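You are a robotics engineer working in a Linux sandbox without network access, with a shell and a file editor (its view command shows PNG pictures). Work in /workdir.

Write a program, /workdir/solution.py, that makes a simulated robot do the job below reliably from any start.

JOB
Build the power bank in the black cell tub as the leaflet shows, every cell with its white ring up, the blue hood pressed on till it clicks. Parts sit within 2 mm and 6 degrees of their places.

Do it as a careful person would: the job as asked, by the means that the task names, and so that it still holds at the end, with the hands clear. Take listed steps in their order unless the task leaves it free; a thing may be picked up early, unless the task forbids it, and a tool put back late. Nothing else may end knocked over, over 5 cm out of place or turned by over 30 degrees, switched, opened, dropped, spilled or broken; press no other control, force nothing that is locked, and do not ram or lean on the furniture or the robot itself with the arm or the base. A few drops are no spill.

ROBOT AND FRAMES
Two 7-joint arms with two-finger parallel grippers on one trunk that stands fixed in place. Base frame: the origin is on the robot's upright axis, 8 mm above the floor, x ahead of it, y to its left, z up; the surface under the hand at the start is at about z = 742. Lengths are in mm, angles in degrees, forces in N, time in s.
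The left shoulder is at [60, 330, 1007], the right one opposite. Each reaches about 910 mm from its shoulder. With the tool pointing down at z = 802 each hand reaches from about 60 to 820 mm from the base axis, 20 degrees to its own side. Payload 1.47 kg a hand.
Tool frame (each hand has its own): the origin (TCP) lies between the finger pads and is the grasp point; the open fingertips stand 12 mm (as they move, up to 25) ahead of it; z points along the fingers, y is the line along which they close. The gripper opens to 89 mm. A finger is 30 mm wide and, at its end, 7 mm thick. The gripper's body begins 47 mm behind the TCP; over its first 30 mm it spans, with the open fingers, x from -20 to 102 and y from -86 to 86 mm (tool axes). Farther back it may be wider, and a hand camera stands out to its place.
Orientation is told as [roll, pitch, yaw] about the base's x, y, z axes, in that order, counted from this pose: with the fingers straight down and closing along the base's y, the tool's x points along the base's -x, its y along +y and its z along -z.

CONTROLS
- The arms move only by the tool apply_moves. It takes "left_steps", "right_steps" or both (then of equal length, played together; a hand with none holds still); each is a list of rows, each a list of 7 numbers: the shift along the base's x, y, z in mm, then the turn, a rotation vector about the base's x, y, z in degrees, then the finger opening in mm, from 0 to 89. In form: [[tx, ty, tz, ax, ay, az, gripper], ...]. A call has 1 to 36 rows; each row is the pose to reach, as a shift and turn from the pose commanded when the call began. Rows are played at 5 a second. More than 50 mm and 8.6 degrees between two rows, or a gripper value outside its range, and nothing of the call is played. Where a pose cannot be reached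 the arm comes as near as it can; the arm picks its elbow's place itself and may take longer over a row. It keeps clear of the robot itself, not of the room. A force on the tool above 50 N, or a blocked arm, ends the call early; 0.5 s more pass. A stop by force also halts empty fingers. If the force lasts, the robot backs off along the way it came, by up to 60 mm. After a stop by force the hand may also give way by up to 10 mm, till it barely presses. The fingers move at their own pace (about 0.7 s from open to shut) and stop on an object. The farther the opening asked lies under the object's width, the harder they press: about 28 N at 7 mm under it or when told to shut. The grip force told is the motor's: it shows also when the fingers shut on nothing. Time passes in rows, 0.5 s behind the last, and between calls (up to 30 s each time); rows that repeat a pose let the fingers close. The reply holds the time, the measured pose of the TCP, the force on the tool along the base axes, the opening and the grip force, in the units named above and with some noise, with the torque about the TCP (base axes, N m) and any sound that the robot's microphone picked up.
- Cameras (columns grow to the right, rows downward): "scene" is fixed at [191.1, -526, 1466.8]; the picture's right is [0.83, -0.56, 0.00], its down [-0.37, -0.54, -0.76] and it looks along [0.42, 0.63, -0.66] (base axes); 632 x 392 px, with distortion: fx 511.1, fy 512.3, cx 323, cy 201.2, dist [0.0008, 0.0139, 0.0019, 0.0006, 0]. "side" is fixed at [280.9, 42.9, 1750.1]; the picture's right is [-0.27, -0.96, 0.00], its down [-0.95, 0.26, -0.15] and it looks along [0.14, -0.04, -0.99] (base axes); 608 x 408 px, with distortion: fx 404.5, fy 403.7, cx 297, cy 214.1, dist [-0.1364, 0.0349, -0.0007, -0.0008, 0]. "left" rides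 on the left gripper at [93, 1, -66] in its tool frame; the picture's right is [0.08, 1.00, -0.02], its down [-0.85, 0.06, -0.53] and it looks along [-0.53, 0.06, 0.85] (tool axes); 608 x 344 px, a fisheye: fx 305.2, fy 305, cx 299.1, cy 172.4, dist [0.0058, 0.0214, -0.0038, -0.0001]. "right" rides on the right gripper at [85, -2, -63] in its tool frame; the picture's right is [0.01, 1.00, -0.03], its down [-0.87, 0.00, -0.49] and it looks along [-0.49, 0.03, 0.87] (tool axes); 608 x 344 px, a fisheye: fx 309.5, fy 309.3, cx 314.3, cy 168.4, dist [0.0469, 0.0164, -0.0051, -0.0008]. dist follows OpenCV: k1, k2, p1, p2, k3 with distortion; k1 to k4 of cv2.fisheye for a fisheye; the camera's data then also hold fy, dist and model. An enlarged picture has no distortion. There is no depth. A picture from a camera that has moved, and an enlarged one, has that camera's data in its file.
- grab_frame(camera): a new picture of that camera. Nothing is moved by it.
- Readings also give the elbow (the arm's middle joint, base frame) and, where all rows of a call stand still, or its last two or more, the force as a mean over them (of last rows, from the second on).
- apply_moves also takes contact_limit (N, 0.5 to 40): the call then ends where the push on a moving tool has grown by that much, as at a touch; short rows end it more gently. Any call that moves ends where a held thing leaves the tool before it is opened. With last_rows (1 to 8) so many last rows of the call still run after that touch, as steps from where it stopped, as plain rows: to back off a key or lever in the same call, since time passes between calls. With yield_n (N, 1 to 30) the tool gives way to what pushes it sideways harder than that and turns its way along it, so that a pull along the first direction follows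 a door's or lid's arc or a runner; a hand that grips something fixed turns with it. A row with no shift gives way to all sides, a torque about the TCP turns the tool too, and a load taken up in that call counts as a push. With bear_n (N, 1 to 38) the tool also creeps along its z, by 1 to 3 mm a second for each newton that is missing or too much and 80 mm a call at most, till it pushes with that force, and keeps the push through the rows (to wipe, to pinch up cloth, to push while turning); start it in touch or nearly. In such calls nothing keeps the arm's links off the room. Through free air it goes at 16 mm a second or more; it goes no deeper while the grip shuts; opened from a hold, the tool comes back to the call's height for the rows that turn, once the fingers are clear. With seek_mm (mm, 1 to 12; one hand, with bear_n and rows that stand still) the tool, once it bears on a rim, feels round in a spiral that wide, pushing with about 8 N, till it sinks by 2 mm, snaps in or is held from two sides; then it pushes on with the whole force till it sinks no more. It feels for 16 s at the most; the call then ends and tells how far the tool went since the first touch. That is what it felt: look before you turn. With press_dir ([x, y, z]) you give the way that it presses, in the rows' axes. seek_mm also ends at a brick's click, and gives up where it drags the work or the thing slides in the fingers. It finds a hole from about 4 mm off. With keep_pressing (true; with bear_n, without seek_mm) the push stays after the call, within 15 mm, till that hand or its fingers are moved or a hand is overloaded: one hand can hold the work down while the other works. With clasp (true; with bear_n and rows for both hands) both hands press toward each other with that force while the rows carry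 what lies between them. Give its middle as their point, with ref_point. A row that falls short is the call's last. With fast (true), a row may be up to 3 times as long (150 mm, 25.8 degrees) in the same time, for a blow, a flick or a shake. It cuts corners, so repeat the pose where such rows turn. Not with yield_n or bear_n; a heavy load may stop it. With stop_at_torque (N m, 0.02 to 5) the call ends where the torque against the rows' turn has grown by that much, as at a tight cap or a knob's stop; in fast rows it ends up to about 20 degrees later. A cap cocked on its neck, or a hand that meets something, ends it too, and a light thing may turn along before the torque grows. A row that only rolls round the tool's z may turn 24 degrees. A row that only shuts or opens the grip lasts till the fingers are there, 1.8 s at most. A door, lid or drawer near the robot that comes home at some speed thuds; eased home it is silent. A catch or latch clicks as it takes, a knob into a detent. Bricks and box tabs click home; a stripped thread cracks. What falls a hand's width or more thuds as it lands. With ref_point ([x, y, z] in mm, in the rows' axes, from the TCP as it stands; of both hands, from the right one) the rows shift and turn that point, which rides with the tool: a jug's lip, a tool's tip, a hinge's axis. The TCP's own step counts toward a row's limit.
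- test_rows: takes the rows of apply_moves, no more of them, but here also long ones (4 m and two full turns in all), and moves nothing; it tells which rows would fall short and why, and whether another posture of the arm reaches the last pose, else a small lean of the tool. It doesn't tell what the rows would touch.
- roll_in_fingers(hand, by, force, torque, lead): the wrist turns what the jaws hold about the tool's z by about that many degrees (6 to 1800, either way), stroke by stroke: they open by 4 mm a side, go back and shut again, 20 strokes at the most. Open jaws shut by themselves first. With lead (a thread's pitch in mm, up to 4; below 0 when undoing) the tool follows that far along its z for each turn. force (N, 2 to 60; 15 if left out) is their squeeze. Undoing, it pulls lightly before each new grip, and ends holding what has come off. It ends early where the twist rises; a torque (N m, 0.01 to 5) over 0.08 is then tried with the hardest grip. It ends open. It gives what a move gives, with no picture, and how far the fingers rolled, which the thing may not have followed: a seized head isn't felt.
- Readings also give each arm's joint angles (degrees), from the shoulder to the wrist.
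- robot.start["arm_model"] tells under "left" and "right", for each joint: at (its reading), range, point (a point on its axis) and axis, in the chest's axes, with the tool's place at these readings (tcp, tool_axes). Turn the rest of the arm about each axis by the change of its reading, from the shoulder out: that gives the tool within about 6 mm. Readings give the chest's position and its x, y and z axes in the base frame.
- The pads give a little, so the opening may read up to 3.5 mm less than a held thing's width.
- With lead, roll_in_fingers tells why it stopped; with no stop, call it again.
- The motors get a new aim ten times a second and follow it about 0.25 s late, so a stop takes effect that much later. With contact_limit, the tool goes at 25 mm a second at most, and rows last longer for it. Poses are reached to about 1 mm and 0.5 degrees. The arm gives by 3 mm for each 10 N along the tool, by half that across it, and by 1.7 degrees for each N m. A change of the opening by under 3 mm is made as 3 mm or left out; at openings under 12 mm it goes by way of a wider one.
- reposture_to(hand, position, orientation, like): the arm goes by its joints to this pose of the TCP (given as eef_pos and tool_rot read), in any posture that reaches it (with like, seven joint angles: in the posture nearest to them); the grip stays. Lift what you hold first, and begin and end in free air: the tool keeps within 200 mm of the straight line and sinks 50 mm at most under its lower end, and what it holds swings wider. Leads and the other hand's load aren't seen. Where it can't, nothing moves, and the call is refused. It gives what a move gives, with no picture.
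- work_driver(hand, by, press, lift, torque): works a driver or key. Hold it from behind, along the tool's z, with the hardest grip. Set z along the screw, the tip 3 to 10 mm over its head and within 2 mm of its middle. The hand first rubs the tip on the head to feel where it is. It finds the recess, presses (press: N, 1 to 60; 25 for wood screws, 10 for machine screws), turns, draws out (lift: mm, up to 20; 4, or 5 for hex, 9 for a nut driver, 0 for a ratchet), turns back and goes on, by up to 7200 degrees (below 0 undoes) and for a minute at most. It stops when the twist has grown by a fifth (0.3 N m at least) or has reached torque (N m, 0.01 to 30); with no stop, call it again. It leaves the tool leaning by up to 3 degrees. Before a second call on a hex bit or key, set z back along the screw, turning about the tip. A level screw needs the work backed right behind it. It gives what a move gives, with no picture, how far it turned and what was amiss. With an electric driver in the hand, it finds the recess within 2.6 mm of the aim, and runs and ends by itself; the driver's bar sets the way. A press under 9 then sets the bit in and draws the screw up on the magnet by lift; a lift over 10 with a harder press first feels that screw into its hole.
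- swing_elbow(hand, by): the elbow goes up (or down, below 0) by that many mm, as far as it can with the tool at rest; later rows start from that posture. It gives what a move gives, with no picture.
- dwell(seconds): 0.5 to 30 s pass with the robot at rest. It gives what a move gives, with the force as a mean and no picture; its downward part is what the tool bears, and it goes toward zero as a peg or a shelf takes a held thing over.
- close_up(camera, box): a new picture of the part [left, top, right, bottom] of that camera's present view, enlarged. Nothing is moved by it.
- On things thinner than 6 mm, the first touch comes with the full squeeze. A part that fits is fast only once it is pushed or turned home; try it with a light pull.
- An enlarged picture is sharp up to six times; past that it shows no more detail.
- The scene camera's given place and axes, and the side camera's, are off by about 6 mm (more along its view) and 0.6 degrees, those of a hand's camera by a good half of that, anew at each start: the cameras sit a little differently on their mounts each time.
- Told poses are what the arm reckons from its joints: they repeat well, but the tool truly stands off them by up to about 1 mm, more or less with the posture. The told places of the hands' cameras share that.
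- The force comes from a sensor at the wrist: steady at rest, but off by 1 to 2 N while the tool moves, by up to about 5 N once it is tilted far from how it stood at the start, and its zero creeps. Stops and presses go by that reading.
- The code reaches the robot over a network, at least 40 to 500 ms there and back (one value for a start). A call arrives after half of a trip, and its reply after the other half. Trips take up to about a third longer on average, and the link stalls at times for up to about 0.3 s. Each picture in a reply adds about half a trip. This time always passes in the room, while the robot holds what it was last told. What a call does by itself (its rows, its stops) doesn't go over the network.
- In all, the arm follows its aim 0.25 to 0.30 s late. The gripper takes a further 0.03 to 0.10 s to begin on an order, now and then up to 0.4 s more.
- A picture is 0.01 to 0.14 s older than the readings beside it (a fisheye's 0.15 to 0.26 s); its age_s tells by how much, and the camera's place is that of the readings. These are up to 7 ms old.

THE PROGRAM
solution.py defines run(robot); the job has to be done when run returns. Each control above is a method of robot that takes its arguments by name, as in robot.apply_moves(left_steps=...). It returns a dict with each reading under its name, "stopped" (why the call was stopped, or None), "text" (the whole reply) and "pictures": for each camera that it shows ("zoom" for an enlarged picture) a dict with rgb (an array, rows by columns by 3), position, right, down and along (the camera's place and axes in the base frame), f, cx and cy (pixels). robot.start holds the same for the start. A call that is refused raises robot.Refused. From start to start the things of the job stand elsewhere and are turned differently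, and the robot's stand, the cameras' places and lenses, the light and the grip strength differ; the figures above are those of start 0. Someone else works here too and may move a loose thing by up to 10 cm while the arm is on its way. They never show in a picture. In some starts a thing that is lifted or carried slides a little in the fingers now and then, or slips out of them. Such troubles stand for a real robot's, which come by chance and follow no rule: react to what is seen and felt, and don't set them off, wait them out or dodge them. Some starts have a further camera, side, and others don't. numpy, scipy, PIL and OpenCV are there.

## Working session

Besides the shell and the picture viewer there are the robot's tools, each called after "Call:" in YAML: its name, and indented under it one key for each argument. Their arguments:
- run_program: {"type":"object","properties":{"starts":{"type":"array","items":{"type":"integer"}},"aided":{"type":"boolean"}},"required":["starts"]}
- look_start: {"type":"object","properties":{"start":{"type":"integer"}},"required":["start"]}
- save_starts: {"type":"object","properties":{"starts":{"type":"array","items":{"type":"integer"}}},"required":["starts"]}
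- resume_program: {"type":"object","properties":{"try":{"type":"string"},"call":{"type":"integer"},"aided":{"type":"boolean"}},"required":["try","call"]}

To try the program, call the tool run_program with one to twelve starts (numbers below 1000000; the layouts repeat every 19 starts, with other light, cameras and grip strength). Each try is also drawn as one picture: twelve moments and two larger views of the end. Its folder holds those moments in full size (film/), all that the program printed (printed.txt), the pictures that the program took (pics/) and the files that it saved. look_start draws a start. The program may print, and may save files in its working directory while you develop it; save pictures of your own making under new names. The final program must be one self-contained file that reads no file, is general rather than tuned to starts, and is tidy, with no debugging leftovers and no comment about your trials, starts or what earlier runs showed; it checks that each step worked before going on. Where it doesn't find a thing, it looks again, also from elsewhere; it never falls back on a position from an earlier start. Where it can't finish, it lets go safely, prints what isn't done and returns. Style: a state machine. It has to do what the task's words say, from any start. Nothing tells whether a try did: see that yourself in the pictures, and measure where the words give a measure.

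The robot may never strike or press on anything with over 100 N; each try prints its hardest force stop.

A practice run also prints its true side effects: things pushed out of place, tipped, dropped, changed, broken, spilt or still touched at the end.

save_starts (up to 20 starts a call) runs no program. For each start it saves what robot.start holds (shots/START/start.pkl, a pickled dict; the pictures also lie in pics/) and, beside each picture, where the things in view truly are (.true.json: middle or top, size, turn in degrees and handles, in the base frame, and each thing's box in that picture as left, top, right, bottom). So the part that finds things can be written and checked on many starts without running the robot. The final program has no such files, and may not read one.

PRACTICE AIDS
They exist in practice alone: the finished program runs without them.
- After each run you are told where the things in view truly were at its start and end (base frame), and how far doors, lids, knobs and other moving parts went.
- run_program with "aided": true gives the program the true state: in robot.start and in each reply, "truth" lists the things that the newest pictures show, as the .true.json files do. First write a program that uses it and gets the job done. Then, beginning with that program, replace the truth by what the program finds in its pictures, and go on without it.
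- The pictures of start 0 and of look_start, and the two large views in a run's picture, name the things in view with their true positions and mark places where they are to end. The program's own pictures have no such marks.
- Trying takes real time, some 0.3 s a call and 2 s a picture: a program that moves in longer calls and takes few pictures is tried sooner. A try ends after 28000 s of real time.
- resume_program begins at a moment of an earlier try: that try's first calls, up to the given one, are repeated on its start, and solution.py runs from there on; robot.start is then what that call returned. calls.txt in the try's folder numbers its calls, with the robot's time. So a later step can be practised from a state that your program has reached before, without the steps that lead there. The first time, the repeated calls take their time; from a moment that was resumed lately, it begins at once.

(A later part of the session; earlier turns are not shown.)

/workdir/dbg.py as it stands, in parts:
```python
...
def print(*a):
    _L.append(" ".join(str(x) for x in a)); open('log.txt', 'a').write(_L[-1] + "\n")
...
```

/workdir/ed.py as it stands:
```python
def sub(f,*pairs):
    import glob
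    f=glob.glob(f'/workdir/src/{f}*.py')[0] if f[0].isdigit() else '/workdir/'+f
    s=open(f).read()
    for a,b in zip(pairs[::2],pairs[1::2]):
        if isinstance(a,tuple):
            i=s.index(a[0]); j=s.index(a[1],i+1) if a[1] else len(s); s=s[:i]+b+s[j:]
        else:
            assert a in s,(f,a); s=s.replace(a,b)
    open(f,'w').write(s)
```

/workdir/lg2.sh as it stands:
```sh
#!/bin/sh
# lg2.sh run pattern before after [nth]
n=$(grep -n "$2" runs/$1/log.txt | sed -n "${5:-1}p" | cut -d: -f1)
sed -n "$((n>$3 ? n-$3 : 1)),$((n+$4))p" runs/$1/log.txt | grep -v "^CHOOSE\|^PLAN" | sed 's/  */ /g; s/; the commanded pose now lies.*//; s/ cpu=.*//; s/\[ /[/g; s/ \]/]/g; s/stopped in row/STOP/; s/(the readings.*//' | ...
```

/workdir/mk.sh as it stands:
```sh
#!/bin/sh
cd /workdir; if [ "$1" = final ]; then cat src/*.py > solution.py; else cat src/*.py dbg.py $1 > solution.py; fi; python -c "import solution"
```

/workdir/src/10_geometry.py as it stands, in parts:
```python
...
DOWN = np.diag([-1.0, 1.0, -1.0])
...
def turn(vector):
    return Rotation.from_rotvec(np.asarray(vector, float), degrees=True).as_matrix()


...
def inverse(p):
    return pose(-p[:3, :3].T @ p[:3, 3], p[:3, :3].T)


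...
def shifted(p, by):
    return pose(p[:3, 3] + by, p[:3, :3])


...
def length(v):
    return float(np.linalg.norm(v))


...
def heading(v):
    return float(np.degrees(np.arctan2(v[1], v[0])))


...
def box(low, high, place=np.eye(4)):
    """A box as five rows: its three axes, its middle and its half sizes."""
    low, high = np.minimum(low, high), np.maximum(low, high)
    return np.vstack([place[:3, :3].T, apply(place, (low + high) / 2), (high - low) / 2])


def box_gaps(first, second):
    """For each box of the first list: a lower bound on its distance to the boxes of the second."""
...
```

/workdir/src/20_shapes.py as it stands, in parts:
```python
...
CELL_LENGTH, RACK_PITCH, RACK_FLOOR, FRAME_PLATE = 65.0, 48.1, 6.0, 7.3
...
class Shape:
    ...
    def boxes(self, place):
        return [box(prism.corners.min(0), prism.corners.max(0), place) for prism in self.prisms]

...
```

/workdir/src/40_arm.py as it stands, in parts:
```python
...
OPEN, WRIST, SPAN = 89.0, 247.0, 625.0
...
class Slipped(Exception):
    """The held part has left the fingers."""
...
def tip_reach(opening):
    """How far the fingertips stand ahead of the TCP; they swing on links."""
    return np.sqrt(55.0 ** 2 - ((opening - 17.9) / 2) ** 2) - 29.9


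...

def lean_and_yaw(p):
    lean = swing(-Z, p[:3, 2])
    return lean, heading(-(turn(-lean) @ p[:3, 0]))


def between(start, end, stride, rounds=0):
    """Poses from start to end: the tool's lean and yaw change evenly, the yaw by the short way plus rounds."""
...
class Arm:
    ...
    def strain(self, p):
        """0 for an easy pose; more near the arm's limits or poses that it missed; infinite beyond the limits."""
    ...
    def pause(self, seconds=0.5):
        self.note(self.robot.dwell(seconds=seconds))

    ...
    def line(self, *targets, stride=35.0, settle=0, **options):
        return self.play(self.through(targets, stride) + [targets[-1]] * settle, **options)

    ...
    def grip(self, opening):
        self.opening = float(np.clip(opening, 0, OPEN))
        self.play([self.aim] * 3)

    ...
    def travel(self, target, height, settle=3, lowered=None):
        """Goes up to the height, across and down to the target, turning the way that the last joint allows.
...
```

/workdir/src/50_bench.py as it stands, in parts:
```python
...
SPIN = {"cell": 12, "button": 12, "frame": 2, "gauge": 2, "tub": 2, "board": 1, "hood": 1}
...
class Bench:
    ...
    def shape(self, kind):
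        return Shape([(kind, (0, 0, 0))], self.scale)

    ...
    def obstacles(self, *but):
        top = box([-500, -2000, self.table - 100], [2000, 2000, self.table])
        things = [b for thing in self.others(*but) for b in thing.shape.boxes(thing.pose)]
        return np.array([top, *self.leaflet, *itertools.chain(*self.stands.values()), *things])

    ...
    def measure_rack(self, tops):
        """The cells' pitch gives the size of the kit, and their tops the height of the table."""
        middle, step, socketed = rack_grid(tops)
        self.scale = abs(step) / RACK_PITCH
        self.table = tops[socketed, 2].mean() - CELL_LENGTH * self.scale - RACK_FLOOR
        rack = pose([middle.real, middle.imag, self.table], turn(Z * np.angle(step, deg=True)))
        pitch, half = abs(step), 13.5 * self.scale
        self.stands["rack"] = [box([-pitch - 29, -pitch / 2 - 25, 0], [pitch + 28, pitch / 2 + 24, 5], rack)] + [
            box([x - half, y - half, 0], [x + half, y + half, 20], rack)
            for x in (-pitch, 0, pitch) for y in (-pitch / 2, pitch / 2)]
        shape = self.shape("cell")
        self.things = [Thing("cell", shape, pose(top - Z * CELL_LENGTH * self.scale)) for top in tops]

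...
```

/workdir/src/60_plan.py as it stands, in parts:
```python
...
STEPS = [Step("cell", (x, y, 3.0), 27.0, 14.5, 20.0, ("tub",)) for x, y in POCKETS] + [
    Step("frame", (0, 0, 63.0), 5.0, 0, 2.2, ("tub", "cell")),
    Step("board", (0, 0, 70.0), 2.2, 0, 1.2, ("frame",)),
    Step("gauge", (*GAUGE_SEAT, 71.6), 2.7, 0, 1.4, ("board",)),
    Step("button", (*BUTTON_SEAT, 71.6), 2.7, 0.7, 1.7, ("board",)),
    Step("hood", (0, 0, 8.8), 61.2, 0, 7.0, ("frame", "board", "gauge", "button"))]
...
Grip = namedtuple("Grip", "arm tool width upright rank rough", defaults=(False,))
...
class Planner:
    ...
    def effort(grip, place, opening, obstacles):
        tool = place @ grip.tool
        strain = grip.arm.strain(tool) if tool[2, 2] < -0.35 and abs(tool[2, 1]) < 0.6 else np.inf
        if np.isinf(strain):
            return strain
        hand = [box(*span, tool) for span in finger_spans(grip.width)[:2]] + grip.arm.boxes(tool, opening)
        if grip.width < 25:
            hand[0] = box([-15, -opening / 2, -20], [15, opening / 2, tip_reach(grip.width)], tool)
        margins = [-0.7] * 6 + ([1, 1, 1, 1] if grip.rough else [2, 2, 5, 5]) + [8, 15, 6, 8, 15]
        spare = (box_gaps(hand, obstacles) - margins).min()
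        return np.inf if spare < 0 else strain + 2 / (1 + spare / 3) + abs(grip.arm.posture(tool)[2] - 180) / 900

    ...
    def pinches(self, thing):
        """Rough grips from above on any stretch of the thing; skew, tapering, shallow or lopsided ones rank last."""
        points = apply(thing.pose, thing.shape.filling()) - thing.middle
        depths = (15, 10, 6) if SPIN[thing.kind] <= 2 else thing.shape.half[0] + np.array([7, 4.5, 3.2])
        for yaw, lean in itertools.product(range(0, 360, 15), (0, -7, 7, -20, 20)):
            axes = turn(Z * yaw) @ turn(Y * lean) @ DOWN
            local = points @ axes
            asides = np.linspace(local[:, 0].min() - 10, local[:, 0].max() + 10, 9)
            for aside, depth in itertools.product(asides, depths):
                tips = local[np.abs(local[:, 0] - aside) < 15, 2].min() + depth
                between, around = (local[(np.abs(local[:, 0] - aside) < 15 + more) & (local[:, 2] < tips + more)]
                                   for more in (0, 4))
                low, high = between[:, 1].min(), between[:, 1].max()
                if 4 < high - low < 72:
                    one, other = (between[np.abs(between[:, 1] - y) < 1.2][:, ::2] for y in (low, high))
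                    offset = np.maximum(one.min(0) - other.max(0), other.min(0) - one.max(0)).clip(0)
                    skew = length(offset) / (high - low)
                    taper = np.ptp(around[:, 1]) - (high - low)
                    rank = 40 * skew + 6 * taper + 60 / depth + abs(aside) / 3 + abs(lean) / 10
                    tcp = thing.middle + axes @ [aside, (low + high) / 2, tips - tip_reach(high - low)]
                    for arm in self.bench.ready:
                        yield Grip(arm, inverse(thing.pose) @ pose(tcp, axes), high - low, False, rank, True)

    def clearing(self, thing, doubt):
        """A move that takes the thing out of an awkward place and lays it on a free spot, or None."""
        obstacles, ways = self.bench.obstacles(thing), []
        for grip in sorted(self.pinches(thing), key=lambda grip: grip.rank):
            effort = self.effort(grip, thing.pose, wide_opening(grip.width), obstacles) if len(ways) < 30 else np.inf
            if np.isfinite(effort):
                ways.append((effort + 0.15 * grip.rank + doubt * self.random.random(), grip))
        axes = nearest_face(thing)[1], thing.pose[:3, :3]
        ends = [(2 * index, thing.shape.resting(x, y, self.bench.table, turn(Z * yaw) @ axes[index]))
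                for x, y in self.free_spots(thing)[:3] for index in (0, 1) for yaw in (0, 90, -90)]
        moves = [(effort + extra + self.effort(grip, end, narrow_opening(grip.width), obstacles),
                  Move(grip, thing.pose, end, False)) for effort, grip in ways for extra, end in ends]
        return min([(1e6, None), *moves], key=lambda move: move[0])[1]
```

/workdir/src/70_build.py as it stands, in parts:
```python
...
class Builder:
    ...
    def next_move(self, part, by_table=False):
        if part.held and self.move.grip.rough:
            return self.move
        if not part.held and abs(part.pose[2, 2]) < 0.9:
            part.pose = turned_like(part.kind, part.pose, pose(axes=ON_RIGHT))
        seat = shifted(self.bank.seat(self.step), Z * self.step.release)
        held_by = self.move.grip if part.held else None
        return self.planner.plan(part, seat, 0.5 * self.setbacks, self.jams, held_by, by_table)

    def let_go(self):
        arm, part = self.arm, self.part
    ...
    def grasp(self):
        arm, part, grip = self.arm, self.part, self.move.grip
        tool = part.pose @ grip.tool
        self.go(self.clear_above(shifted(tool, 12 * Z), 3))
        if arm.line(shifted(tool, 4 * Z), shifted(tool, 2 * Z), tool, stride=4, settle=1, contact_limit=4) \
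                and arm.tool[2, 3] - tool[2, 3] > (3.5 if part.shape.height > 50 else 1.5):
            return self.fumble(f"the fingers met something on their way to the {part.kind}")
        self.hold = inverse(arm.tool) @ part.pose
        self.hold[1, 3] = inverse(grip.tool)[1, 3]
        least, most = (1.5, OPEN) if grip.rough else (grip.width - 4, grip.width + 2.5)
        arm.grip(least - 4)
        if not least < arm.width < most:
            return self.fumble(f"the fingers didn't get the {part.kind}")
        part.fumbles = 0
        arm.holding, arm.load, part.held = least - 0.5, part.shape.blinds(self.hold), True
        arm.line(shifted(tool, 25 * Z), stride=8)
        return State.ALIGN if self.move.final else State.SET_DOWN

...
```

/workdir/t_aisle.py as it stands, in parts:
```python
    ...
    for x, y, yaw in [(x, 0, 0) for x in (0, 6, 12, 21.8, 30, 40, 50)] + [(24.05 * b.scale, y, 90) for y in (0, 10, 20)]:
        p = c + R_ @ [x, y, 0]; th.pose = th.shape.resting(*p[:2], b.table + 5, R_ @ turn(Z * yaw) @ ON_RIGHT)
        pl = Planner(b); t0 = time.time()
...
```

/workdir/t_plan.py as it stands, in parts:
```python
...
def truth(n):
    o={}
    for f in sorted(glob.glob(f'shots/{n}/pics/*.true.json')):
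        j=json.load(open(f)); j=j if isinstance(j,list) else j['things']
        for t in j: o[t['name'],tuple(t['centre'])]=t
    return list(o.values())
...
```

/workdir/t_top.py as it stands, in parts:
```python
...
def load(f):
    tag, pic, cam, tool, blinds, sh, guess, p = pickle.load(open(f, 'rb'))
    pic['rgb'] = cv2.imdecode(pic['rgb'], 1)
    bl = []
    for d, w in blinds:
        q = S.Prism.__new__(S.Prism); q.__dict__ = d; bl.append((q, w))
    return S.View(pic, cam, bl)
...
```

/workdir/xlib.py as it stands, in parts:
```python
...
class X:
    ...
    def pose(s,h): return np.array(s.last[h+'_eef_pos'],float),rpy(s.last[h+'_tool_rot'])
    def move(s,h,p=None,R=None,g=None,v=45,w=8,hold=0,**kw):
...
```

```bash
cd /workdir && python - <<'EOF'
from ed import sub
sub('40', '''def lean_and_yaw(p):''', '''def between_fingers(tool, opening, width):
    """The box that the fingers sweep as they shut on that width."""
    return box([-15, -opening / 2, -20], [15, opening / 2, tip_reach(width)], tool)


def lean_and_yaw(p):''')
sub('60',
'hand[0] = box([-15, -opening / 2, -20], [15, opening / 2, tip_reach(grip.width)], tool)', 'hand[0] = between_fingers(tool, opening, grip.width)',
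('        depths = (15, 10, 6)', '                tips = local'),
'''        is_round = SPIN[thing.kind] > 2
        for yaw, lean in itertools.product(range(0, 360, 15), (0, -7, 7, -20, 20) + (-35, 35, -45, 45) * is_round):
            axes = turn(Z * (yaw + heading(thing.pose[:3, 1]))) @ turn(Y * lean) @ DOWN
            local = points @ axes
            asides = np.linspace(local[:, 0].min() - 10, local[:, 0].max() + 10, 30 if abs(lean) > 30 else 9)
            past_the_axis = (thing.shape.half[0] + np.array([7, 4.5, 3.2])) / np.cos(np.radians(lean))
            for aside, depth in itertools.product(asides, past_the_axis if is_round else (15, 10, 6)):
''',
('                if 4 < high - low < 72:', '    def clearing'),
'''                one, other = (between[np.abs(between[:, 1] - y) < 1.2][:, ::2] for y in (low, high))
                offset = np.maximum(one.min(0) - other.max(0), other.min(0) - one.max(0)).clip(0)
                width = high - low
                skew, taper = length(offset) / max(width, 1), np.ptp(around[:, 1]) - width
                if 4 < width < 72 and skew < 0.6 and taper < 8:
                    rank = 40 * skew + 6 * taper + 60 / depth + abs(aside) / 3 + abs(lean) / 10
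                    tcp = thing.middle + axes @ [aside, (low + high) / 2, tips - tip_reach(width)]
                    for arm in self.bench.ready:
                        yield Grip(arm, inverse(thing.pose) @ pose(tcp, axes), width, False, rank, True)

''',
'def clearing(self, thing, doubt):', 'def clearing(self, thing, doubt, held_by=None):',
'for grip in sorted(self.pinches(thing), key=lambda grip: grip.rank):', 'for grip in [] if held_by else sorted(self.pinches(thing), key=lambda grip: grip.rank):',
'obstacles, ways = self.bench.obstacles(thing), []\n', 'obstacles, ways = self.bench.obstacles(thing), [(0, held_by)] if held_by else []\n')
sub('70',
'''        if part.held and self.move.grip.rough:
            return self.move
''', '''        held_by = self.move.grip if part.held else None
        if held_by and held_by.rough:
            return self.planner.clearing(part, 0, held_by)
''',
'''        held_by = self.move.grip if part.held else None
        return self.planner.plan''', '''        return self.planner.plan''',
'''        least, most = (1.5, OPEN) if grip.rough else''',
'''        alone = box_gaps([between_fingers(tool, grip.width, grip.width)], self.bench.obstacles(part))[0] > -0.7
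        least, most = (1.5, OPEN) if grip.rough and alone else''')
EOF
./mk.sh final; python t_aisle.py 6 12
```

```text
6 0 0 0 none
6 6 0 0 rough rank 15 w 17.5 lean 35 close-vs-axis 90 corner [12.7  0.  -3.2] 8s 14s
6 12 0 0 rough rank 15 w 17.5 lean 45 close-vs-axis 90 corner [10.1  0.  -3.6] 8s 13s
6 21.8 0 0 none
6 30 0 0 rough rank 9 w 17.5 lean 35 close-vs-axis 90 corner [-10.9  -0.   -3.4] 8s 14s
6 40 0 0 rough rank 8 w 17.5 lean 45 close-vs-axis 90 corner [-16.   -0.   -3.3] 8s 6s
6 50 0 0  rank 3 w 17.5 lean 0 close-vs-axis 90 corner [11.3 -0.  -3. ] 8s 0s
6 23 0 90 rough rank 12 w 17.5 lean 45 close-vs-axis 90 corner [-0.   1.3 -3.3] 8s 14s
6 23 10 90 rough rank 15 w 17.5 lean 45 close-vs-axis 90 corner [ -0.  -10.1  -3.6] 8s 5s
6 23 20 90 rough rank 8 w 17.5 lean 45 close-vs-axis 90 corner [  0.  -19.3  -3.7] 8s 5s
12 0 0 0 none
12 6 0 0 rough rank 9 w 17.0 lean 45 close-vs-axis 90 corner [15.8 -0.  -3.6] 13s 16s
12 12 0 0 none
12 21.8 0 0 none
12 30 0 0 none
12 40 0 0 rough rank 18 w 17.0 lean 0 close-vs-axis 90 corner [24.8 -0.  -3.2] 13s 7s
12 50 0 0  rank 1 w 17.0 lean 45 close-vs-axis 90 corner [26.  -0.  -7.8] 13s 0s
12 22.17627538796006 0 90 none
12 22 10 90 rough rank 18 w 17.0 lean 0 close-vs-axis 90 corner [-0.  24.8 -3.2] 13s 7s
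12 22 20 90 rough rank 15 w 17.0 lean 0 close-vs-axis 90 corner [-0.  14.9 -3.2] 13s 6s
```

```bash
cd /workdir && python - <<'EOF'
from t_plan import *
for n in (0,4,6,12):
    T=truth(n); r=[t for t in T if 'rack' in t['name']]; c=[t for t in T if 'round cell' in t['name']][0]
    if r: print(n, r[0].get('size'), r[0]['foot_top_z'], c.get('size'), c['foot_top_z'])
j=json.load(open('runs/051_start158/pics/418_zoom.json')); im=cv2.imread('runs/051_start158/pics/418_zoom.png'); print(im.shape)
k=im.shape[1]/608
A=np.array([j['right'],j['down'],j['along']]).T; e=np.array(j['position'])
def lv(u,v,z=761.4):
    d=A@[((u-700)*k-j['cx'])/j['f'],(v*im.shape[0]/608-j['cy'])/j['f'],1]; return e+d*(z-e[2])/d[2]
S={'a':[(718,105),(910,141),(917,268),(749,245)],'b':[(1085,184),(1249,212),(1207,315),(1064,293)],'c':[(779,331),(922,351),(922,422),(793,407)],'d':[(1044,378),(1167,394),(1146,453),(1033,440)]}
P={q:np.array([lv(*p) for p in S[q]]) for q in S}
for q in P: print(q,[round(length(P[q][i]-P[q][i-1]),1) for i in range(4)])
print('pitch',[round(length(P[a].mean(0)-P[b].mean(0)),1) for a,b in ('ab','cd','ac','bd')])
EOF
```

```text
0 [98.0, 153.0, 20.0] [742.0, 763.0] [19.0, 19.0, 66.0] [748.0, 814.0]
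4 [98.0, 153.0, 20.0] [759.0, 780.0] [19.0, 19.0, 66.0] [765.0, 832.0]
6 [92.0, 143.0, 19.0] [742.0, 761.0] [17.0, 17.0, 62.0] [748.0, 809.0]
12 [89.0, 139.0, 19.0] [743.0, 762.0] [17.0, 17.0, 60.0] [749.0, 809.0]
(608, 608, 3)
a [24.1, 22.2, 23.2, 23.7]
b [21.9, 22.3, 22.1, 22.8]
c [24.5, 23.3, 24.1, 24.3]
d [22.6, 22.6, 22.5, 23.5]
pitch [44.9, 45.1, 44.6, 45.8]
```

```bash
cd /workdir && python - <<'EOF'
from ed import sub
sub('50', 'pitch, half = abs(step), 13.5 * self.scale', 'pitch, half, rim = abs(step), 12.6 * self.scale, RACK_FLOOR + 14 * self.scale', '[x + half, y + half, 20], rack)', '[x + half, y + half, rim], rack)')
sub('t_aisle.py', 'b.table + 5', 'b.table + 6')
EOF
./mk.sh final; python t_aisle.py 6 > a6.txt & python t_aisle.py 12 > a12.txt; wait; cat a6.txt a12.txt
```

```text
6 0 0 0  rank 1 w 17.5 lean 30 close-vs-axis 90 corner [28.  0. -4.] 8s 0s
6 6 0 0 rough rank 9 w 17.5 lean 35 close-vs-axis 90 corner [20.6  0.  -4. ] 8s 13s
6 12 0 0 rough rank 15 w 17.5 lean 45 close-vs-axis 90 corner [10.1  0.  -3.6] 8s 14s
6 22 0 0 rough rank 12 w 17.5 lean 45 close-vs-axis 90 corner [-1.3 -0.  -3.3] 8s 13s
6 30 0 0 rough rank 9 w 17.5 lean 35 close-vs-axis 90 corner [-10.9  -0.   -3.4] 8s 13s
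6 40 0 0 rough rank 8 w 17.5 lean 45 close-vs-axis 90 corner [-16.   -0.   -3.3] 8s 6s
6 50 0 0  rank 3 w 17.5 lean 0 close-vs-axis 90 corner [11.3 -0.  -3. ] 8s 0s
6 23 0 90 rough rank 11 w 17.5 lean 35 close-vs-axis 90 corner [-0.   3.5 -4.3] 8s 13s
6 23 10 90 rough rank 8 w 17.5 lean 35 close-vs-axis 90 corner [ -0.  -14.1  -3.6] 8s 5s
6 23 20 90 rough rank 8 w 17.5 lean 45 close-vs-axis 90 corner [  0.  -19.3  -3.7] 8s 5s
12 0 0 0  rank 1 w 17.0 lean 30 close-vs-axis 90 corner [27.6 -0.  -4. ] 13s 0s
12 6 0 0 rough rank 9 w 17.0 lean 45 close-vs-axis 90 corner [15.8 -0.  -3.6] 13s 16s
12 12 0 0 rough rank 8 w 17.0 lean 35 close-vs-axis 90 corner [14.   0.  -3.8] 13s 16s
12 22 0 0 rough rank 11 w 17.0 lean 35 close-vs-axis 90 corner [-3.6 -0.  -4.5] 13s 16s
12 30 0 0 rough rank 9 w 17.0 lean 35 close-vs-axis 90 corner [-10.8  -0.   -3.6] 13s 7s
12 40 0 0 rough rank 9 w 17.0 lean 45 close-vs-axis 90 corner [-19.   0.  -4.] 13s 7s
12 50 0 0  rank 1 w 17.0 lean 45 close-vs-axis 90 corner [26.  -0.  -7.8] 13s 0s
12 22 0 90 rough rank 11 w 17.0 lean 35 close-vs-axis 90 corner [ 0.  -3.6 -4.5] 13s 16s
12 22 10 90 rough rank 8 w 17.0 lean 35 close-vs-axis 90 corner [ -0.  -14.   -3.8] 13s 6s
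12 22 20 90  rank 1 w 17.0 lean 30 close-vs-axis 90 corner [ 0.  27.6 -4. ] 13s 0s
```

```bash
cd /workdir && cat > t_lay.py <<'EOF'

TEST = {}
def setup(b, rng):
    TEST.update(steps=[4, 5], rng=rng)
_al = Builder.align
def _al2(self):
    n, a, b = STEPS.index(self.step), self.arm, self.bench
    if n not in TEST['steps']: return _al(self)
    TEST['steps'].remove(n); rng = TEST['rng']
    R = b.stands['rack'][0][:3].T; c = np.mean([s[3] for s in b.stands['rack'][1:]], 0); ways = []
    for k in range(60):
        yaw = rng.choice([0, 180, 0, 180, 90, 270]); A = R @ turn(Z * yaw)
        mid = c + R @ ([rng.uniform(-35, 35), 0, 0] if yaw % 180 == 0 else [rng.choice([-1, 1]) * 24.05 * b.scale, rng.uniform(-8, 8), 0])
        foot = mid - A[:, 0] * 34; foot[2] = b.table + 6 + 9
        tool = pose(foot, turn(A[:, 1] * 45) @ (a.aim @ self.hold)[:3, :3]) @ inverse(self.hold)
        if box_gaps(a.boxes(tool, 35), b.obstacles()).min() > 5: ways.append((a.strain(tool) + rng.random() * .5, tool, (R.T @ (mid - c))[:2].round(), yaw))
    _, tool, mid, yaw = min(ways, key=lambda w: w[0])
    a.travel(shifted(tool, 25 * Z), b.table + 170); a.line(tool, stride=4, settle=2, contact_limit=4)
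    a.holding, a.load = False, []; a.grip(a.width + 10); a.pause(1.5); print('Setback: TEST drop', mid, yaw); raise Slipped()
Builder.align = _al2
EOF
./mk.sh t_lay.py
```

```text
(no output)
```

Call:
run_program:
  starts: [158,157,159,161,163,145]
  aided: true

```text
start 158: the program ran to its end; ended at 1188 s after 677 calls; force stops 0; side effects: none; picture: runs/053_start158/film.png
truly, at the start (base frame, mm): black cell tub middle [386.0, -47.0, 756.0], turned 22.0 degrees; green round cell middle [489.0, 51.0, 778.0], turned 169.0 degrees; green round cell middle [471.0, 9.0, 779.0], turned -57.0 degrees; green round cell middle [531.0, 33.0, 778.0], turned -90.0 degrees; green round cell middle [513.0, -9.0, 778.0], turned 143.0 degrees; green round cell middle [573.0, 15.0, 778.0], turned -49.0 degrees; green round cell middle [555.0, -27.0, 778.0], turned -17.0 degrees; white contact frame middle [496.0, -159.0, 752.0], turned 106.0 degrees; power board middle [552.0, -153.0, 760.0], turned 101.0 degrees; charge gauge middle [599.0, -125.0, 759.0], turned -84.0 degrees; orange push button middle [603.0, -173.0, 761.0], turned -102.0 degrees; blue hood middle [625.0, 117.0, 765.0], turned 126.0 degrees; grey board rest middle [547.0, -154.0, 748.0], turned -84.0 degrees; grey cell rack middle [522.0, 12.0, 751.0], turned -113.0 degrees
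truly, at the end (base frame, mm): black cell tub middle [387.0, -48.0, 756.0], turned 22.0 degrees; green round cell middle [401.0, -32.0, 776.0], turned 126.0 degrees; green round cell middle [365.0, -47.0, 776.0], turned -105.0 degrees; green round cell middle [372.0, -64.0, 776.0], turned -117.0 degrees; green round cell middle [383.0, -39.0, 776.0], turned 101.0 degrees; green round cell middle [391.0, -57.0, 776.0], turned -56.0 degrees; green round cell middle [408.0, -50.0, 776.0], turned 168.0 degrees; white contact frame middle [387.0, -48.0, 806.0], turned -158.0 degrees; power board middle [387.0, -48.0, 814.0], turned 22.0 degrees; charge gauge middle [380.0, -59.0, 814.0], turned 22.0 degrees; orange push button middle [403.0, -49.0, 816.0], turned 10.0 degrees; blue hood middle [387.0, -48.0, 785.0], turned 22.0 degrees
Setback: TEST drop [23. -2.] 270
Setback: the cell slipped out of the fingers
Setback: TEST drop [ 0. -0.] 0
Setback: the cell slipped out of the fingers
The power bank is built.

start 157: the program ran to its end; ended at 1154 s after 715 calls; force stops 0; side effects: none; picture: runs/053_start157/film.png
truly, at the start (base frame, mm): black cell tub middle [564.0, -116.0, 759.0], turned 177.0 degrees; green round cell middle [341.0, 152.0, 783.0], turned 160.0 degrees; green round cell middle [316.0, 110.0, 783.0], turned 158.0 degrees; green round cell middle [383.0, 128.0, 783.0], turned 67.0 degrees; green round cell middle [359.0, 85.0, 783.0], turned -126.0 degrees; green round cell middle [426.0, 104.0, 783.0], turned -162.0 degrees; green round cell middle [401.0, 61.0, 783.0], turned 138.0 degrees; white contact frame middle [315.0, -35.0, 754.0], turned 96.0 degrees; power board middle [382.0, -58.0, 762.0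], turned -96.0 degrees; charge gauge middle [439.0, -38.0, 761.0], turned -96.0 degrees; orange push button middle [433.0, -91.0, 763.0], turned 62.0 degrees; blue hood middle [593.0, 59.0, 768.0], turned -8.0 degrees; grey cell rack middle [371.0, 107.0, 754.0], turned -120.0 degrees; grey board rest middle [376.0, -57.0, 750.0], turned -96.0 degrees
truly, at the end (base frame, mm): black cell tub middle [565.0, -116.0, 759.0], turned 178.0 degrees; green round cell middle [566.0, -106.0, 780.0], turned 159.0 degrees; green round cell middle [544.0, -105.0, 780.0], turned -168.0 degrees; green round cell middle [586.0, -106.0, 780.0], turned -169.0 degrees; green round cell middle [544.0, -125.0, 780.0], turned -104.0 degrees; green round cell middle [564.0, -126.0, 780.0], turned -38.0 degrees; green round cell middle [585.0, -127.0, 780.0], turned 165.0 degrees; white contact frame middle [565.0, -116.0, 812.0], turned 178.0 degrees; power board middle [565.0, -116.0, 821.0], turned 178.0 degrees; charge gauge middle [576.0, -108.0, 821.0], turned -2.0 degrees; orange push button middle [550.0, -109.0, 823.0], turned -69.0 degrees; blue hood middle [565.0, -116.0, 790.0], turned 178.0 degrees
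Setback: TEST drop [-13.   0.] 0
Setback: the cell slipped out of the fingers
Setback: TEST drop [-15.   0.] 0
Setback: the cell slipped out of the fingers
Setback: the button slipped out of the fingers
The power bank is built.

start 159: the program ran to its end; ended at 1209 s after 680 calls; force stops 0; side effects: none; picture: runs/053_start159/film.png
truly, at the start (base frame, mm): black cell tub middle [369.0, 118.0, 769.0], turned 128.0 degrees; green round cell middle [495.0, 140.0, 791.0], turned 87.0 degrees; green round cell middle [472.0, 101.0, 791.0], turned -77.0 degrees; green round cell middle [534.0, 117.0, 791.0], turned 45.0 degrees; green round cell middle [511.0, 78.0, 791.0], turned -150.0 degrees; green round cell middle [572.0, 94.0, 791.0], turned 173.0 degrees; green round cell middle [549.0, 55.0, 791.0], turned 168.0 degrees; white contact frame middle [407.0, -93.0, 764.0], turned -76.0 degrees; power board middle [471.0, -101.0, 772.0], turned -97.0 degrees; charge gauge middle [528.0, -84.0, 770.0], turned -97.0 degrees; orange push button middle [523.0, -132.0, 773.0], turned -130.0 degrees; blue hood middle [485.0, -226.0, 777.0], turned -64.0 degrees; grey board rest middle [464.0, -100.0, 761.0], turned -97.0 degrees; grey cell rack middle [522.0, 98.0, 764.0], turned -121.0 degrees
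truly, at the end (base frame, mm): black cell tub middle [369.0, 117.0, 769.0], turned 127.0 degrees; green round cell middle [361.0, 112.0, 788.0], turned 162.0 degrees; green round cell middle [373.0, 96.0, 788.0], turned -103.0 degrees; green round cell middle [389.0, 108.0, 788.0], turned 116.0 degrees; green round cell middle [350.0, 127.0, 788.0], turned -144.0 degrees; green round cell middle [376.0, 123.0, 788.0], turned -177.0 degrees; green round cell middle [365.0, 139.0, 788.0], turned -93.0 degrees; white contact frame middle [369.0, 117.0, 818.0], turned -53.0 degrees; power board middle [369.0, 117.0, 826.0], turned 127.0 degrees; charge gauge middle [382.0, 115.0, 826.0], turned -53.0 degrees; orange push button middle [366.0, 133.0, 828.0], turned -121.0 degrees; blue hood middle [369.0, 117.0, 797.0], turned 127.0 degrees
Setback: TEST drop [-21.  -0.] 180
Setback: the cell slipped out of the fingers
Setback: TEST drop [-26.  -0.] 180
Setback: the cell slipped out of the fingers
The power bank is built.

start 161: the program ran to its end; ended at 1399 s after 766 calls; force stops 0; side effects: none; picture: runs/053_start161/film.png
truly, at the start (base frame, mm): black cell tub middle [333.0, -244.0, 768.0], turned -135.0 degrees; green round cell middle [522.0, 32.0, 791.0], turned 163.0 degrees; green round cell middle [535.0, -11.0, 791.0], turned 63.0 degrees; green round cell middle [565.0, 46.0, 791.0], turned 173.0 degrees; green round cell middle [579.0, 3.0, 791.0], turned -139.0 degrees; green round cell middle [608.0, 60.0, 791.0], turned 18.0 degrees; green round cell middle [622.0, 17.0, 791.0], turned 172.0 degrees; white contact frame middle [452.0, -236.0, 765.0], turned -90.0 degrees; power board middle [504.0, -261.0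, 774.0], turned -100.0 degrees; charge gauge middle [556.0, -247.0, 772.0], turned -100.0 degrees; orange push button middle [548.0, -295.0, 774.0], turned 47.0 degrees; blue hood middle [514.0, -101.0, 777.0], turned -139.0 degrees; grey cell rack middle [572.0, 24.0, 764.0], turned -72.0 degrees; grey board rest middle [499.0, -260.0, 761.0], turned -100.0 degrees; leaflet middle [784.0, -122.0, 884.0], turned -94.0 degrees
truly, at the end (base frame, mm): black cell tub middle [335.0, -247.0, 768.0], turned -137.0 degrees; green round cell middle [329.0, -240.0, 788.0], turned 121.0 degrees; green round cell middle [315.0, -254.0, 788.0], turned 48.0 degrees; green round cell middle [328.0, -268.0, 788.0], turned 123.0 degrees; green round cell middle [343.0, -227.0, 788.0], turned -148.0 degrees; green round cell middle [342.0, -254.0, 788.0], turned 32.0 degrees; green round cell middle [356.0, -241.0, 788.0], turned -62.0 degrees; white contact frame middle [336.0, -247.0, 818.0], turned -137.0 degrees; power board middle [336.0, -247.0, 826.0], turned 43.0 degrees; charge gauge middle [334.0, -260.0, 826.0], turned -137.0 degrees; orange push button middle [351.0, -242.0, 828.0], turned -179.0 degrees; blue hood middle [335.0, -247.0, 797.0], turned 43.0 degrees
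Setback: TEST drop [-32.  -0.] 180
Setback: the cell slipped out of the fingers
Setback: TEST drop [23. -2.] 270
Setback: the cell slipped out of the fingers
The power bank is built.

start 163: the program ran to its end; ended at 1025 s after 669 calls; force stops 0; side effects: pb cell on the floor; picture: runs/053_start163/film.png
truly, at the start (base frame, mm): black cell tub middle [555.0, -168.0, 773.0], turned 167.0 degrees; green round cell middle [340.0, 142.0, 795.0], turned 2.0 degrees; green round cell middle [331.0, 98.0, 795.0], turned 40.0 degrees; green round cell middle [367.0, 115.0, 795.0], turned -39.0 degrees; green round cell middle [375.0, 88.0, 795.0], turned -37.0 degrees; green round cell middle [428.0, 123.0, 795.0], turned -171.0 degrees; green round cell middle [419.0, 78.0, 795.0], turned -75.0 degrees; white contact frame middle [386.0, -41.0, 769.0], turned 54.0 degrees; power board middle [448.0, -51.0, 776.0], turned -113.0 degrees; charge gauge middle [505.0, -47.0, 775.0], turned -113.0 degrees; orange push button middle [484.0, -96.0, 777.0], turned 119.0 degrees; blue hood middle [618.0, -38.0, 781.0], turned 179.0 degrees; grey cell rack middle [379.0, 110.0, 768.0], turned -102.0 degrees; grey board rest middle [442.0, -49.0, 765.0], turned -113.0 degrees; leaflet middle [810.0, -20.0, 892.0], turned -83.0 degrees
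truly, at the end (base frame, mm): black cell tub middle [554.0, -167.0, 772.0], turned 168.0 degrees; green round cell middle [556.0, -157.0, 792.0], turned -8.0 degrees; green round cell middle [425.0, 514.0, 17.0], turned -153.0 degrees; green round cell middle [575.0, -161.0, 792.0], turned 46.0 degrees; green round cell middle [551.0, -176.0, 792.0], turned -45.0 degrees; green round cell middle [533.0, -172.0, 792.0], turned -122.0 degrees; green round cell middle [570.0, -180.0, 792.0], turned -60.0 degrees; white contact frame middle [386.0, -41.0, 769.0], turned 54.0 degrees; power board middle [448.0, -51.0, 776.0], turned -113.0 degrees; charge gauge middle [505.0, -47.0, 775.0], turned -113.0 degrees; orange push button middle [484.0, -96.0, 777.0], turned 119.0 degrees; blue hood middle [618.0, -38.0, 781.0], turned 179.0 degrees
Setback: TEST drop [-18.  -0.] 0
Setback: the cell slipped out of the fingers
Setback: the cell isn't where it was
Setback: the cell isn't where it was
Setback: the cell wasn't found
Setback: the cell wasn't found
Not done: cell, frame, board, gauge, button, hood - the cell wasn't found

start 145: the program ran to its end; ended at 1616 s after 899 calls; force stops 0; side effects: none; picture: runs/053_start145/film.png
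truly, at the start (base frame, mm): black cell tub middle [533.0, 137.0, 757.0], turned -150.0 degrees; green round cell middle [359.0, 47.0, 779.0], turned 25.0 degrees; green round cell middle [380.0, 8.0, 779.0], turned -9.0 degrees; green round cell middle [398.0, 68.0, 779.0], turned 168.0 degrees; green round cell middle [419.0, 29.0, 779.0], turned 108.0 degrees; green round cell middle [436.0, 90.0, 779.0], turned 32.0 degrees; green round cell middle [458.0, 51.0, 779.0], turned -44.0 degrees; white contact frame middle [357.0, -101.0, 754.0], turned 74.0 degrees; power board middle [415.0, -127.0, 763.0], turned -113.0 degrees; charge gauge middle [469.0, -124.0, 761.0], turned -113.0 degrees; orange push button middle [450.0, -169.0, 763.0], turned -102.0 degrees; blue hood middle [663.0, 176.0, 766.0], turned 41.0 degrees; grey board rest middle [409.0, -125.0, 750.0], turned -113.0 degrees; grey cell rack middle [408.0, 49.0, 753.0], turned -61.0 degrees; leaflet middle [843.0, 17.0, 876.0], turned -94.0 degrees
truly, at the end (base frame, mm): black cell tub middle [534.0, 135.0, 757.0], turned -150.0 degrees; green round cell middle [523.0, 118.0, 776.0], turned 19.0 degrees; green round cell middle [556.0, 136.0, 776.0], turned -118.0 degrees; green round cell middle [547.0, 153.0, 776.0], turned 134.0 degrees; green round cell middle [539.0, 127.0, 776.0], turned 137.0 degrees; green round cell middle [513.0, 134.0, 776.0], turned -4.0 degrees; green round cell middle [530.0, 144.0, 776.0], turned -139.0 degrees; white contact frame middle [534.0, 136.0, 806.0], turned 30.0 degrees; power board middle [534.0, 135.0, 814.0], turned 29.0 degrees; charge gauge middle [530.0, 124.0, 814.0], turned -151.0 degrees; orange push button middle [550.0, 137.0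, 816.0], turned -100.0 degrees; blue hood middle [534.0, 135.0, 785.0], turned 30.0 degrees
Setback: the cell slipped out of the fingers
Setback: TEST drop [1. 0.] 180
Setback: the cell slipped out of the fingers
Setback: stopped in row 20 (right hand): the held thing left the tool; the commanded pose is now the measured one
Setback: the cell slipped out of the fingers
Setback: TEST drop [ 8. -0.] 0
Setback: the cell slipped out of the fingers
Setback: the hood isn't where it was
The power bank is built.
```

```bash
cd /workdir && for r in 163 145 159; do echo "== $r"; awk '/TEST drop/{p=1} p' runs/053_start$r/log.txt | awk '/^APPROACH frame/{exit} 1' | grep -E "Setback|EXAMINED|final|SLID|SLIPAT" | sed 's/  */ /g; s/\[ /[/g; s/strain [0-9.]*//g' | cut -c1-140 | head -22; done;  W=140 ./lg2.sh 053_start163 "isn't where" 24 0
```

```text
== 163
Setback: TEST drop [-18. -0.] 0
Setback: the cell slipped out of the fingers
 EXAMINED [370.4 113.92 772.16] axis [0.98 -0.2 -0. ] true-est [0.6 -0.9 0.8] tilt 90
 right w17 final True [340. 142. 838.] lean [0. -0.] yaw -90  [556. -157. 849.] lean [-0. 0.] yaw -103 
 right w17 rough final False [355. 117. 798.] lean [-7. -34.] yaw 169  [539. 168. 792.] lean [-7. -34.] yaw 169 
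 EXAMINED [555.01 167.35 766.4 ] axis [0.98 -0.2 0. ] true-est [1. -0.4 0.6] tilt 90
 left w17 final False [580. 162. 789.] lean [-0. -0.] yaw 168  [568. 218. 789.] lean [-0. 0.] yaw 120 
Setback: the cell isn't where it was
Setback: the cell isn't where it was
Setback: the cell wasn't found
Setback: the cell wasn't found
== 145
Setback: TEST drop [1. 0.] 180
Setback: the cell slipped out of the fingers
 EXAMINED [405.58 47.65 757.69] axis [-0.87 -0.49 -0. ] true-est [-0.6 0.3 0.3] tilt 90
 right w62 rough final False [497. 98. 769.] lean [4. -6.] yaw -145  [599. -73. 768.] lean [-6. -4.] yaw 125 
Setback: stopped in row 20 (right hand): the held thing left the tool; the commanded pose is now the measured one
 SLIPAT [600. -75. 887.] foot 135
Setback: the cell slipped out of the fingers
 EXAMINED [597.67 -56.71 752.18] axis [-0.19 -0.98 -0. ] true-est [0.3 -0.3 -0.2] tilt 90
 right w17 final False [593. -83. 777.] lean [29. -6.] yaw 79  [645. 20. 800.] lean [60. -0.] yaw -90 
 EXAMINED [644.62 45.16 773.63] axis [-0. -0. 1.] true-est [0.4 -0.2 0.4] tilt 0
 left w17 final True [645. 45. 817.] lean [0. -0.] yaw -176  [538. 128. 834.] lean [0. 0.] yaw 150 
 left w17 rough final False [383. 35. 782.] lean [22. -39.] yaw -150  [577. -88. 776.] lean [22. -39.] yaw -150 
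 EXAMINED [599.2 -75.89 752.34] axis [-0.87 -0.49 0. ] true-est [-0.2 -0.1 -0.3] tilt 90
 left w17 final False [570. -92. 773.] lean [22. -39.] yaw -151  [567. -10. 806.] lean [23. -39.] yaw 30 
 EXAMINED [585.07 0.4 772.84] axis [-0. -0. 1.] true-est [-0.1 -0.4 1.2] tilt 0
 left w17 final True [585. 0. 816.] lean [0. -0.] yaw 151  [554. 138. 834.] lean [0. 0.] yaw 120 
Setback: TEST drop [8. -0.] 0
Setback: the cell slipped out of the fingers
 EXAMINED [412.02 49.84 757.42] axis [0.9 0.44 0. ] true-est [-0. 0.2 -0.4] tilt 90
 left w17 rough final False [432. 60. 782.] lean [-15. 31.] yaw 26  [530. -20. 777.] lean [-15. 31.] yaw 26 
 EXAMINED [511.39 -31.09 751.97] axis [0.9 0.44 0. ] true-est [-0.4 0.1 0. ] tilt 90
 left w17 final False [536. -19. 777.] lean [-13. 27.] yaw -154  [563. -13. 800.] lean [30. -52.] yaw -150 
== 159
Setback: TEST drop [-21. -0.] 180
Setback: the cell slipped out of the fingers
 EXAMINED [500.17 110.41 769.37] axis [-0.86 0.52 0. ] true-est [0.8 1.6 -0.4] tilt 90
 right w17 final True [572. 94. 834.] lean [0. -0.] yaw -150  [376. 124. 846.] lean [-0. 0.] yaw -144 
 right w17 rough final False [498. 112. 794.] lean [-18. -30.] yaw 149  [613. 1. 788.] lean [-18. -30.] yaw 149 
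 EXAMINED [614.9 -0.4 763.39] axis [-0.85 0.52 0. ] true-est [0.1 0.4 -0.4] tilt 90
 right w17 final False [586. 17. 784.] lean [-23. -38.] yaw 149  [535. -33. 818.] lean [39. 23.] yaw 120 
 EXAMINED [524.59 -14.93 785.49] axis [0. 0. 1.] true-est [0.4 -0.1 -0.5] tilt 0
 right w17 final True [525. -15. 829.] lean [-0. 0.] yaw -146  [365. 139. 846.] lean [-0. 0.] yaw -144 
Setback: TEST drop [-26. -0.] 180
Setback: the cell slipped out of the fingers
 EXAMINED [494.03 112.92 768.66] axis [-0.86 0.51 0. ] true-est [-0. 0.1 0.3] tilt 90
 left w17 rough final False [505. 106. 794.] lean [18. 30.] yaw 149  [368. 4. 788.] lean [30. -18.] yaw 59 
 EXAMINED [375.4 15.1 762.05] axis [0.51 0.86 -0. ] true-est [0.6 -0.1 0.9] tilt 90
 left w17 final False [389. 37. 784.] lean [-0. 0.] yaw -121  [476. 15. 785.] lean [-0. -0.] yaw 180 
 EXAMINED [450.23 15.1 762.92] axis [1. -0. 0.] true-est [0.8 -0.1 0.1] tilt 90
 left w17 final False [478. 15. 788.] lean [0. 30.] yaw 180  [615. -125. 812.] lean [-60. 0.] yaw 90 
 EXAMINED [616.26 -149.22 783.8 ] axis [0. -0. 1.] true-est [-0.3 -0.8 1.2] tilt 0
 right w17 final True [616. -149. 827.] lean [0. 0.] yaw -149  [365. 139. 846.] lean [-0. 0.] yaw -144 
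 EXAMINED [406.9 -93.22 765.21] axis [-0. -0. 1.] true-est [0.1 0.2 -1.2] tilt 0
 right w61 final True [407. -93. 783.] lean [0. -0.] yaw -166  [368. 118. 836.] lean [-0. 0.] yaw -144 
 left w17 final False [580. 162. 789.] lean [-0. -0.] yaw 168 strain 0.0 [568. 218. 789.] lean [-0. 0.] yaw 120 strain 0.1
APPROACH cell left t=563
 v54 loc 0.88 184 [0.03 -0.1 -0.01] [-0.01 -0.02 0.02]
 v55 loc 0.94 178 [-0.27 -0.28 -0.07] [-0. -0.02 0.03]
 joint 0.89 [525.39 173.12 766.58] axis [0.98 -0.2 0.] yaw 165.38
GRASP cell left t=590
 mv [-0.01 0.29 -0.24] [0.08 -0.12 0.1] F [-0.4 -0.4 -0.2] w 27.7 
 mv [0.49 -0.11 0.26] [0.08 -0.12 0.1] F [0.1 0.1 -0.3] w 27.7 4 
 mv [0.39 -0.09 0.41] [0.06 -0.09 0.08] F [0. 0. -0.1] w 17.3 
 mv [-0.01 0.49 -0.34] [0.08 -0.12 0.1] F [-0.3 -0.1 -0.5] w 17.3 
SET_DOWN cell left t=597
 CARRY 0.0s 26 26 26 26 26 26 26 26
 mv [-0.36 0.25 0.39] [-0.19 0.12 -0.] F [-0.2 0. -0.5] w 17.3 
 v56 hold 0.83 110 [-0.44 -0.36 -0.16] [-0.17 -0.06 0.48]
 hold [0.1 0.3 0.1] [-0. 0.2 -0.5] tilt 90 true-est [0.6 0.1 0.1] tilt 90
 mv [-0.01 -0.11 -0.29] [-0.36 0.06 -0.02] F [-0.1 0. -0.5] w 17.3 5 
 mv [0.39 -0.11 3.01] [-0.36 0.06 -0.02] F [0. -0.2 -0.1] w 17.3 3 STOP 9 (left hand): touch
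 mv [0. 0. 0.] [-0. 0. -0.] F [0. 0. -0.2] w 22.0 heard: thud, thud
 mv [-0.4 0.3 0.3] [-0. -0. 0.] F [-0.5 0.2 -0.1] w 22.0 
EXAMINE cell left t=609
 v57 exa 0.40 283
 v58 exa 0.40 283
 hyp 0.40 283 [548. 232. 761.] [1. 0.03 0.]
Setback: the cell isn't where it was
```

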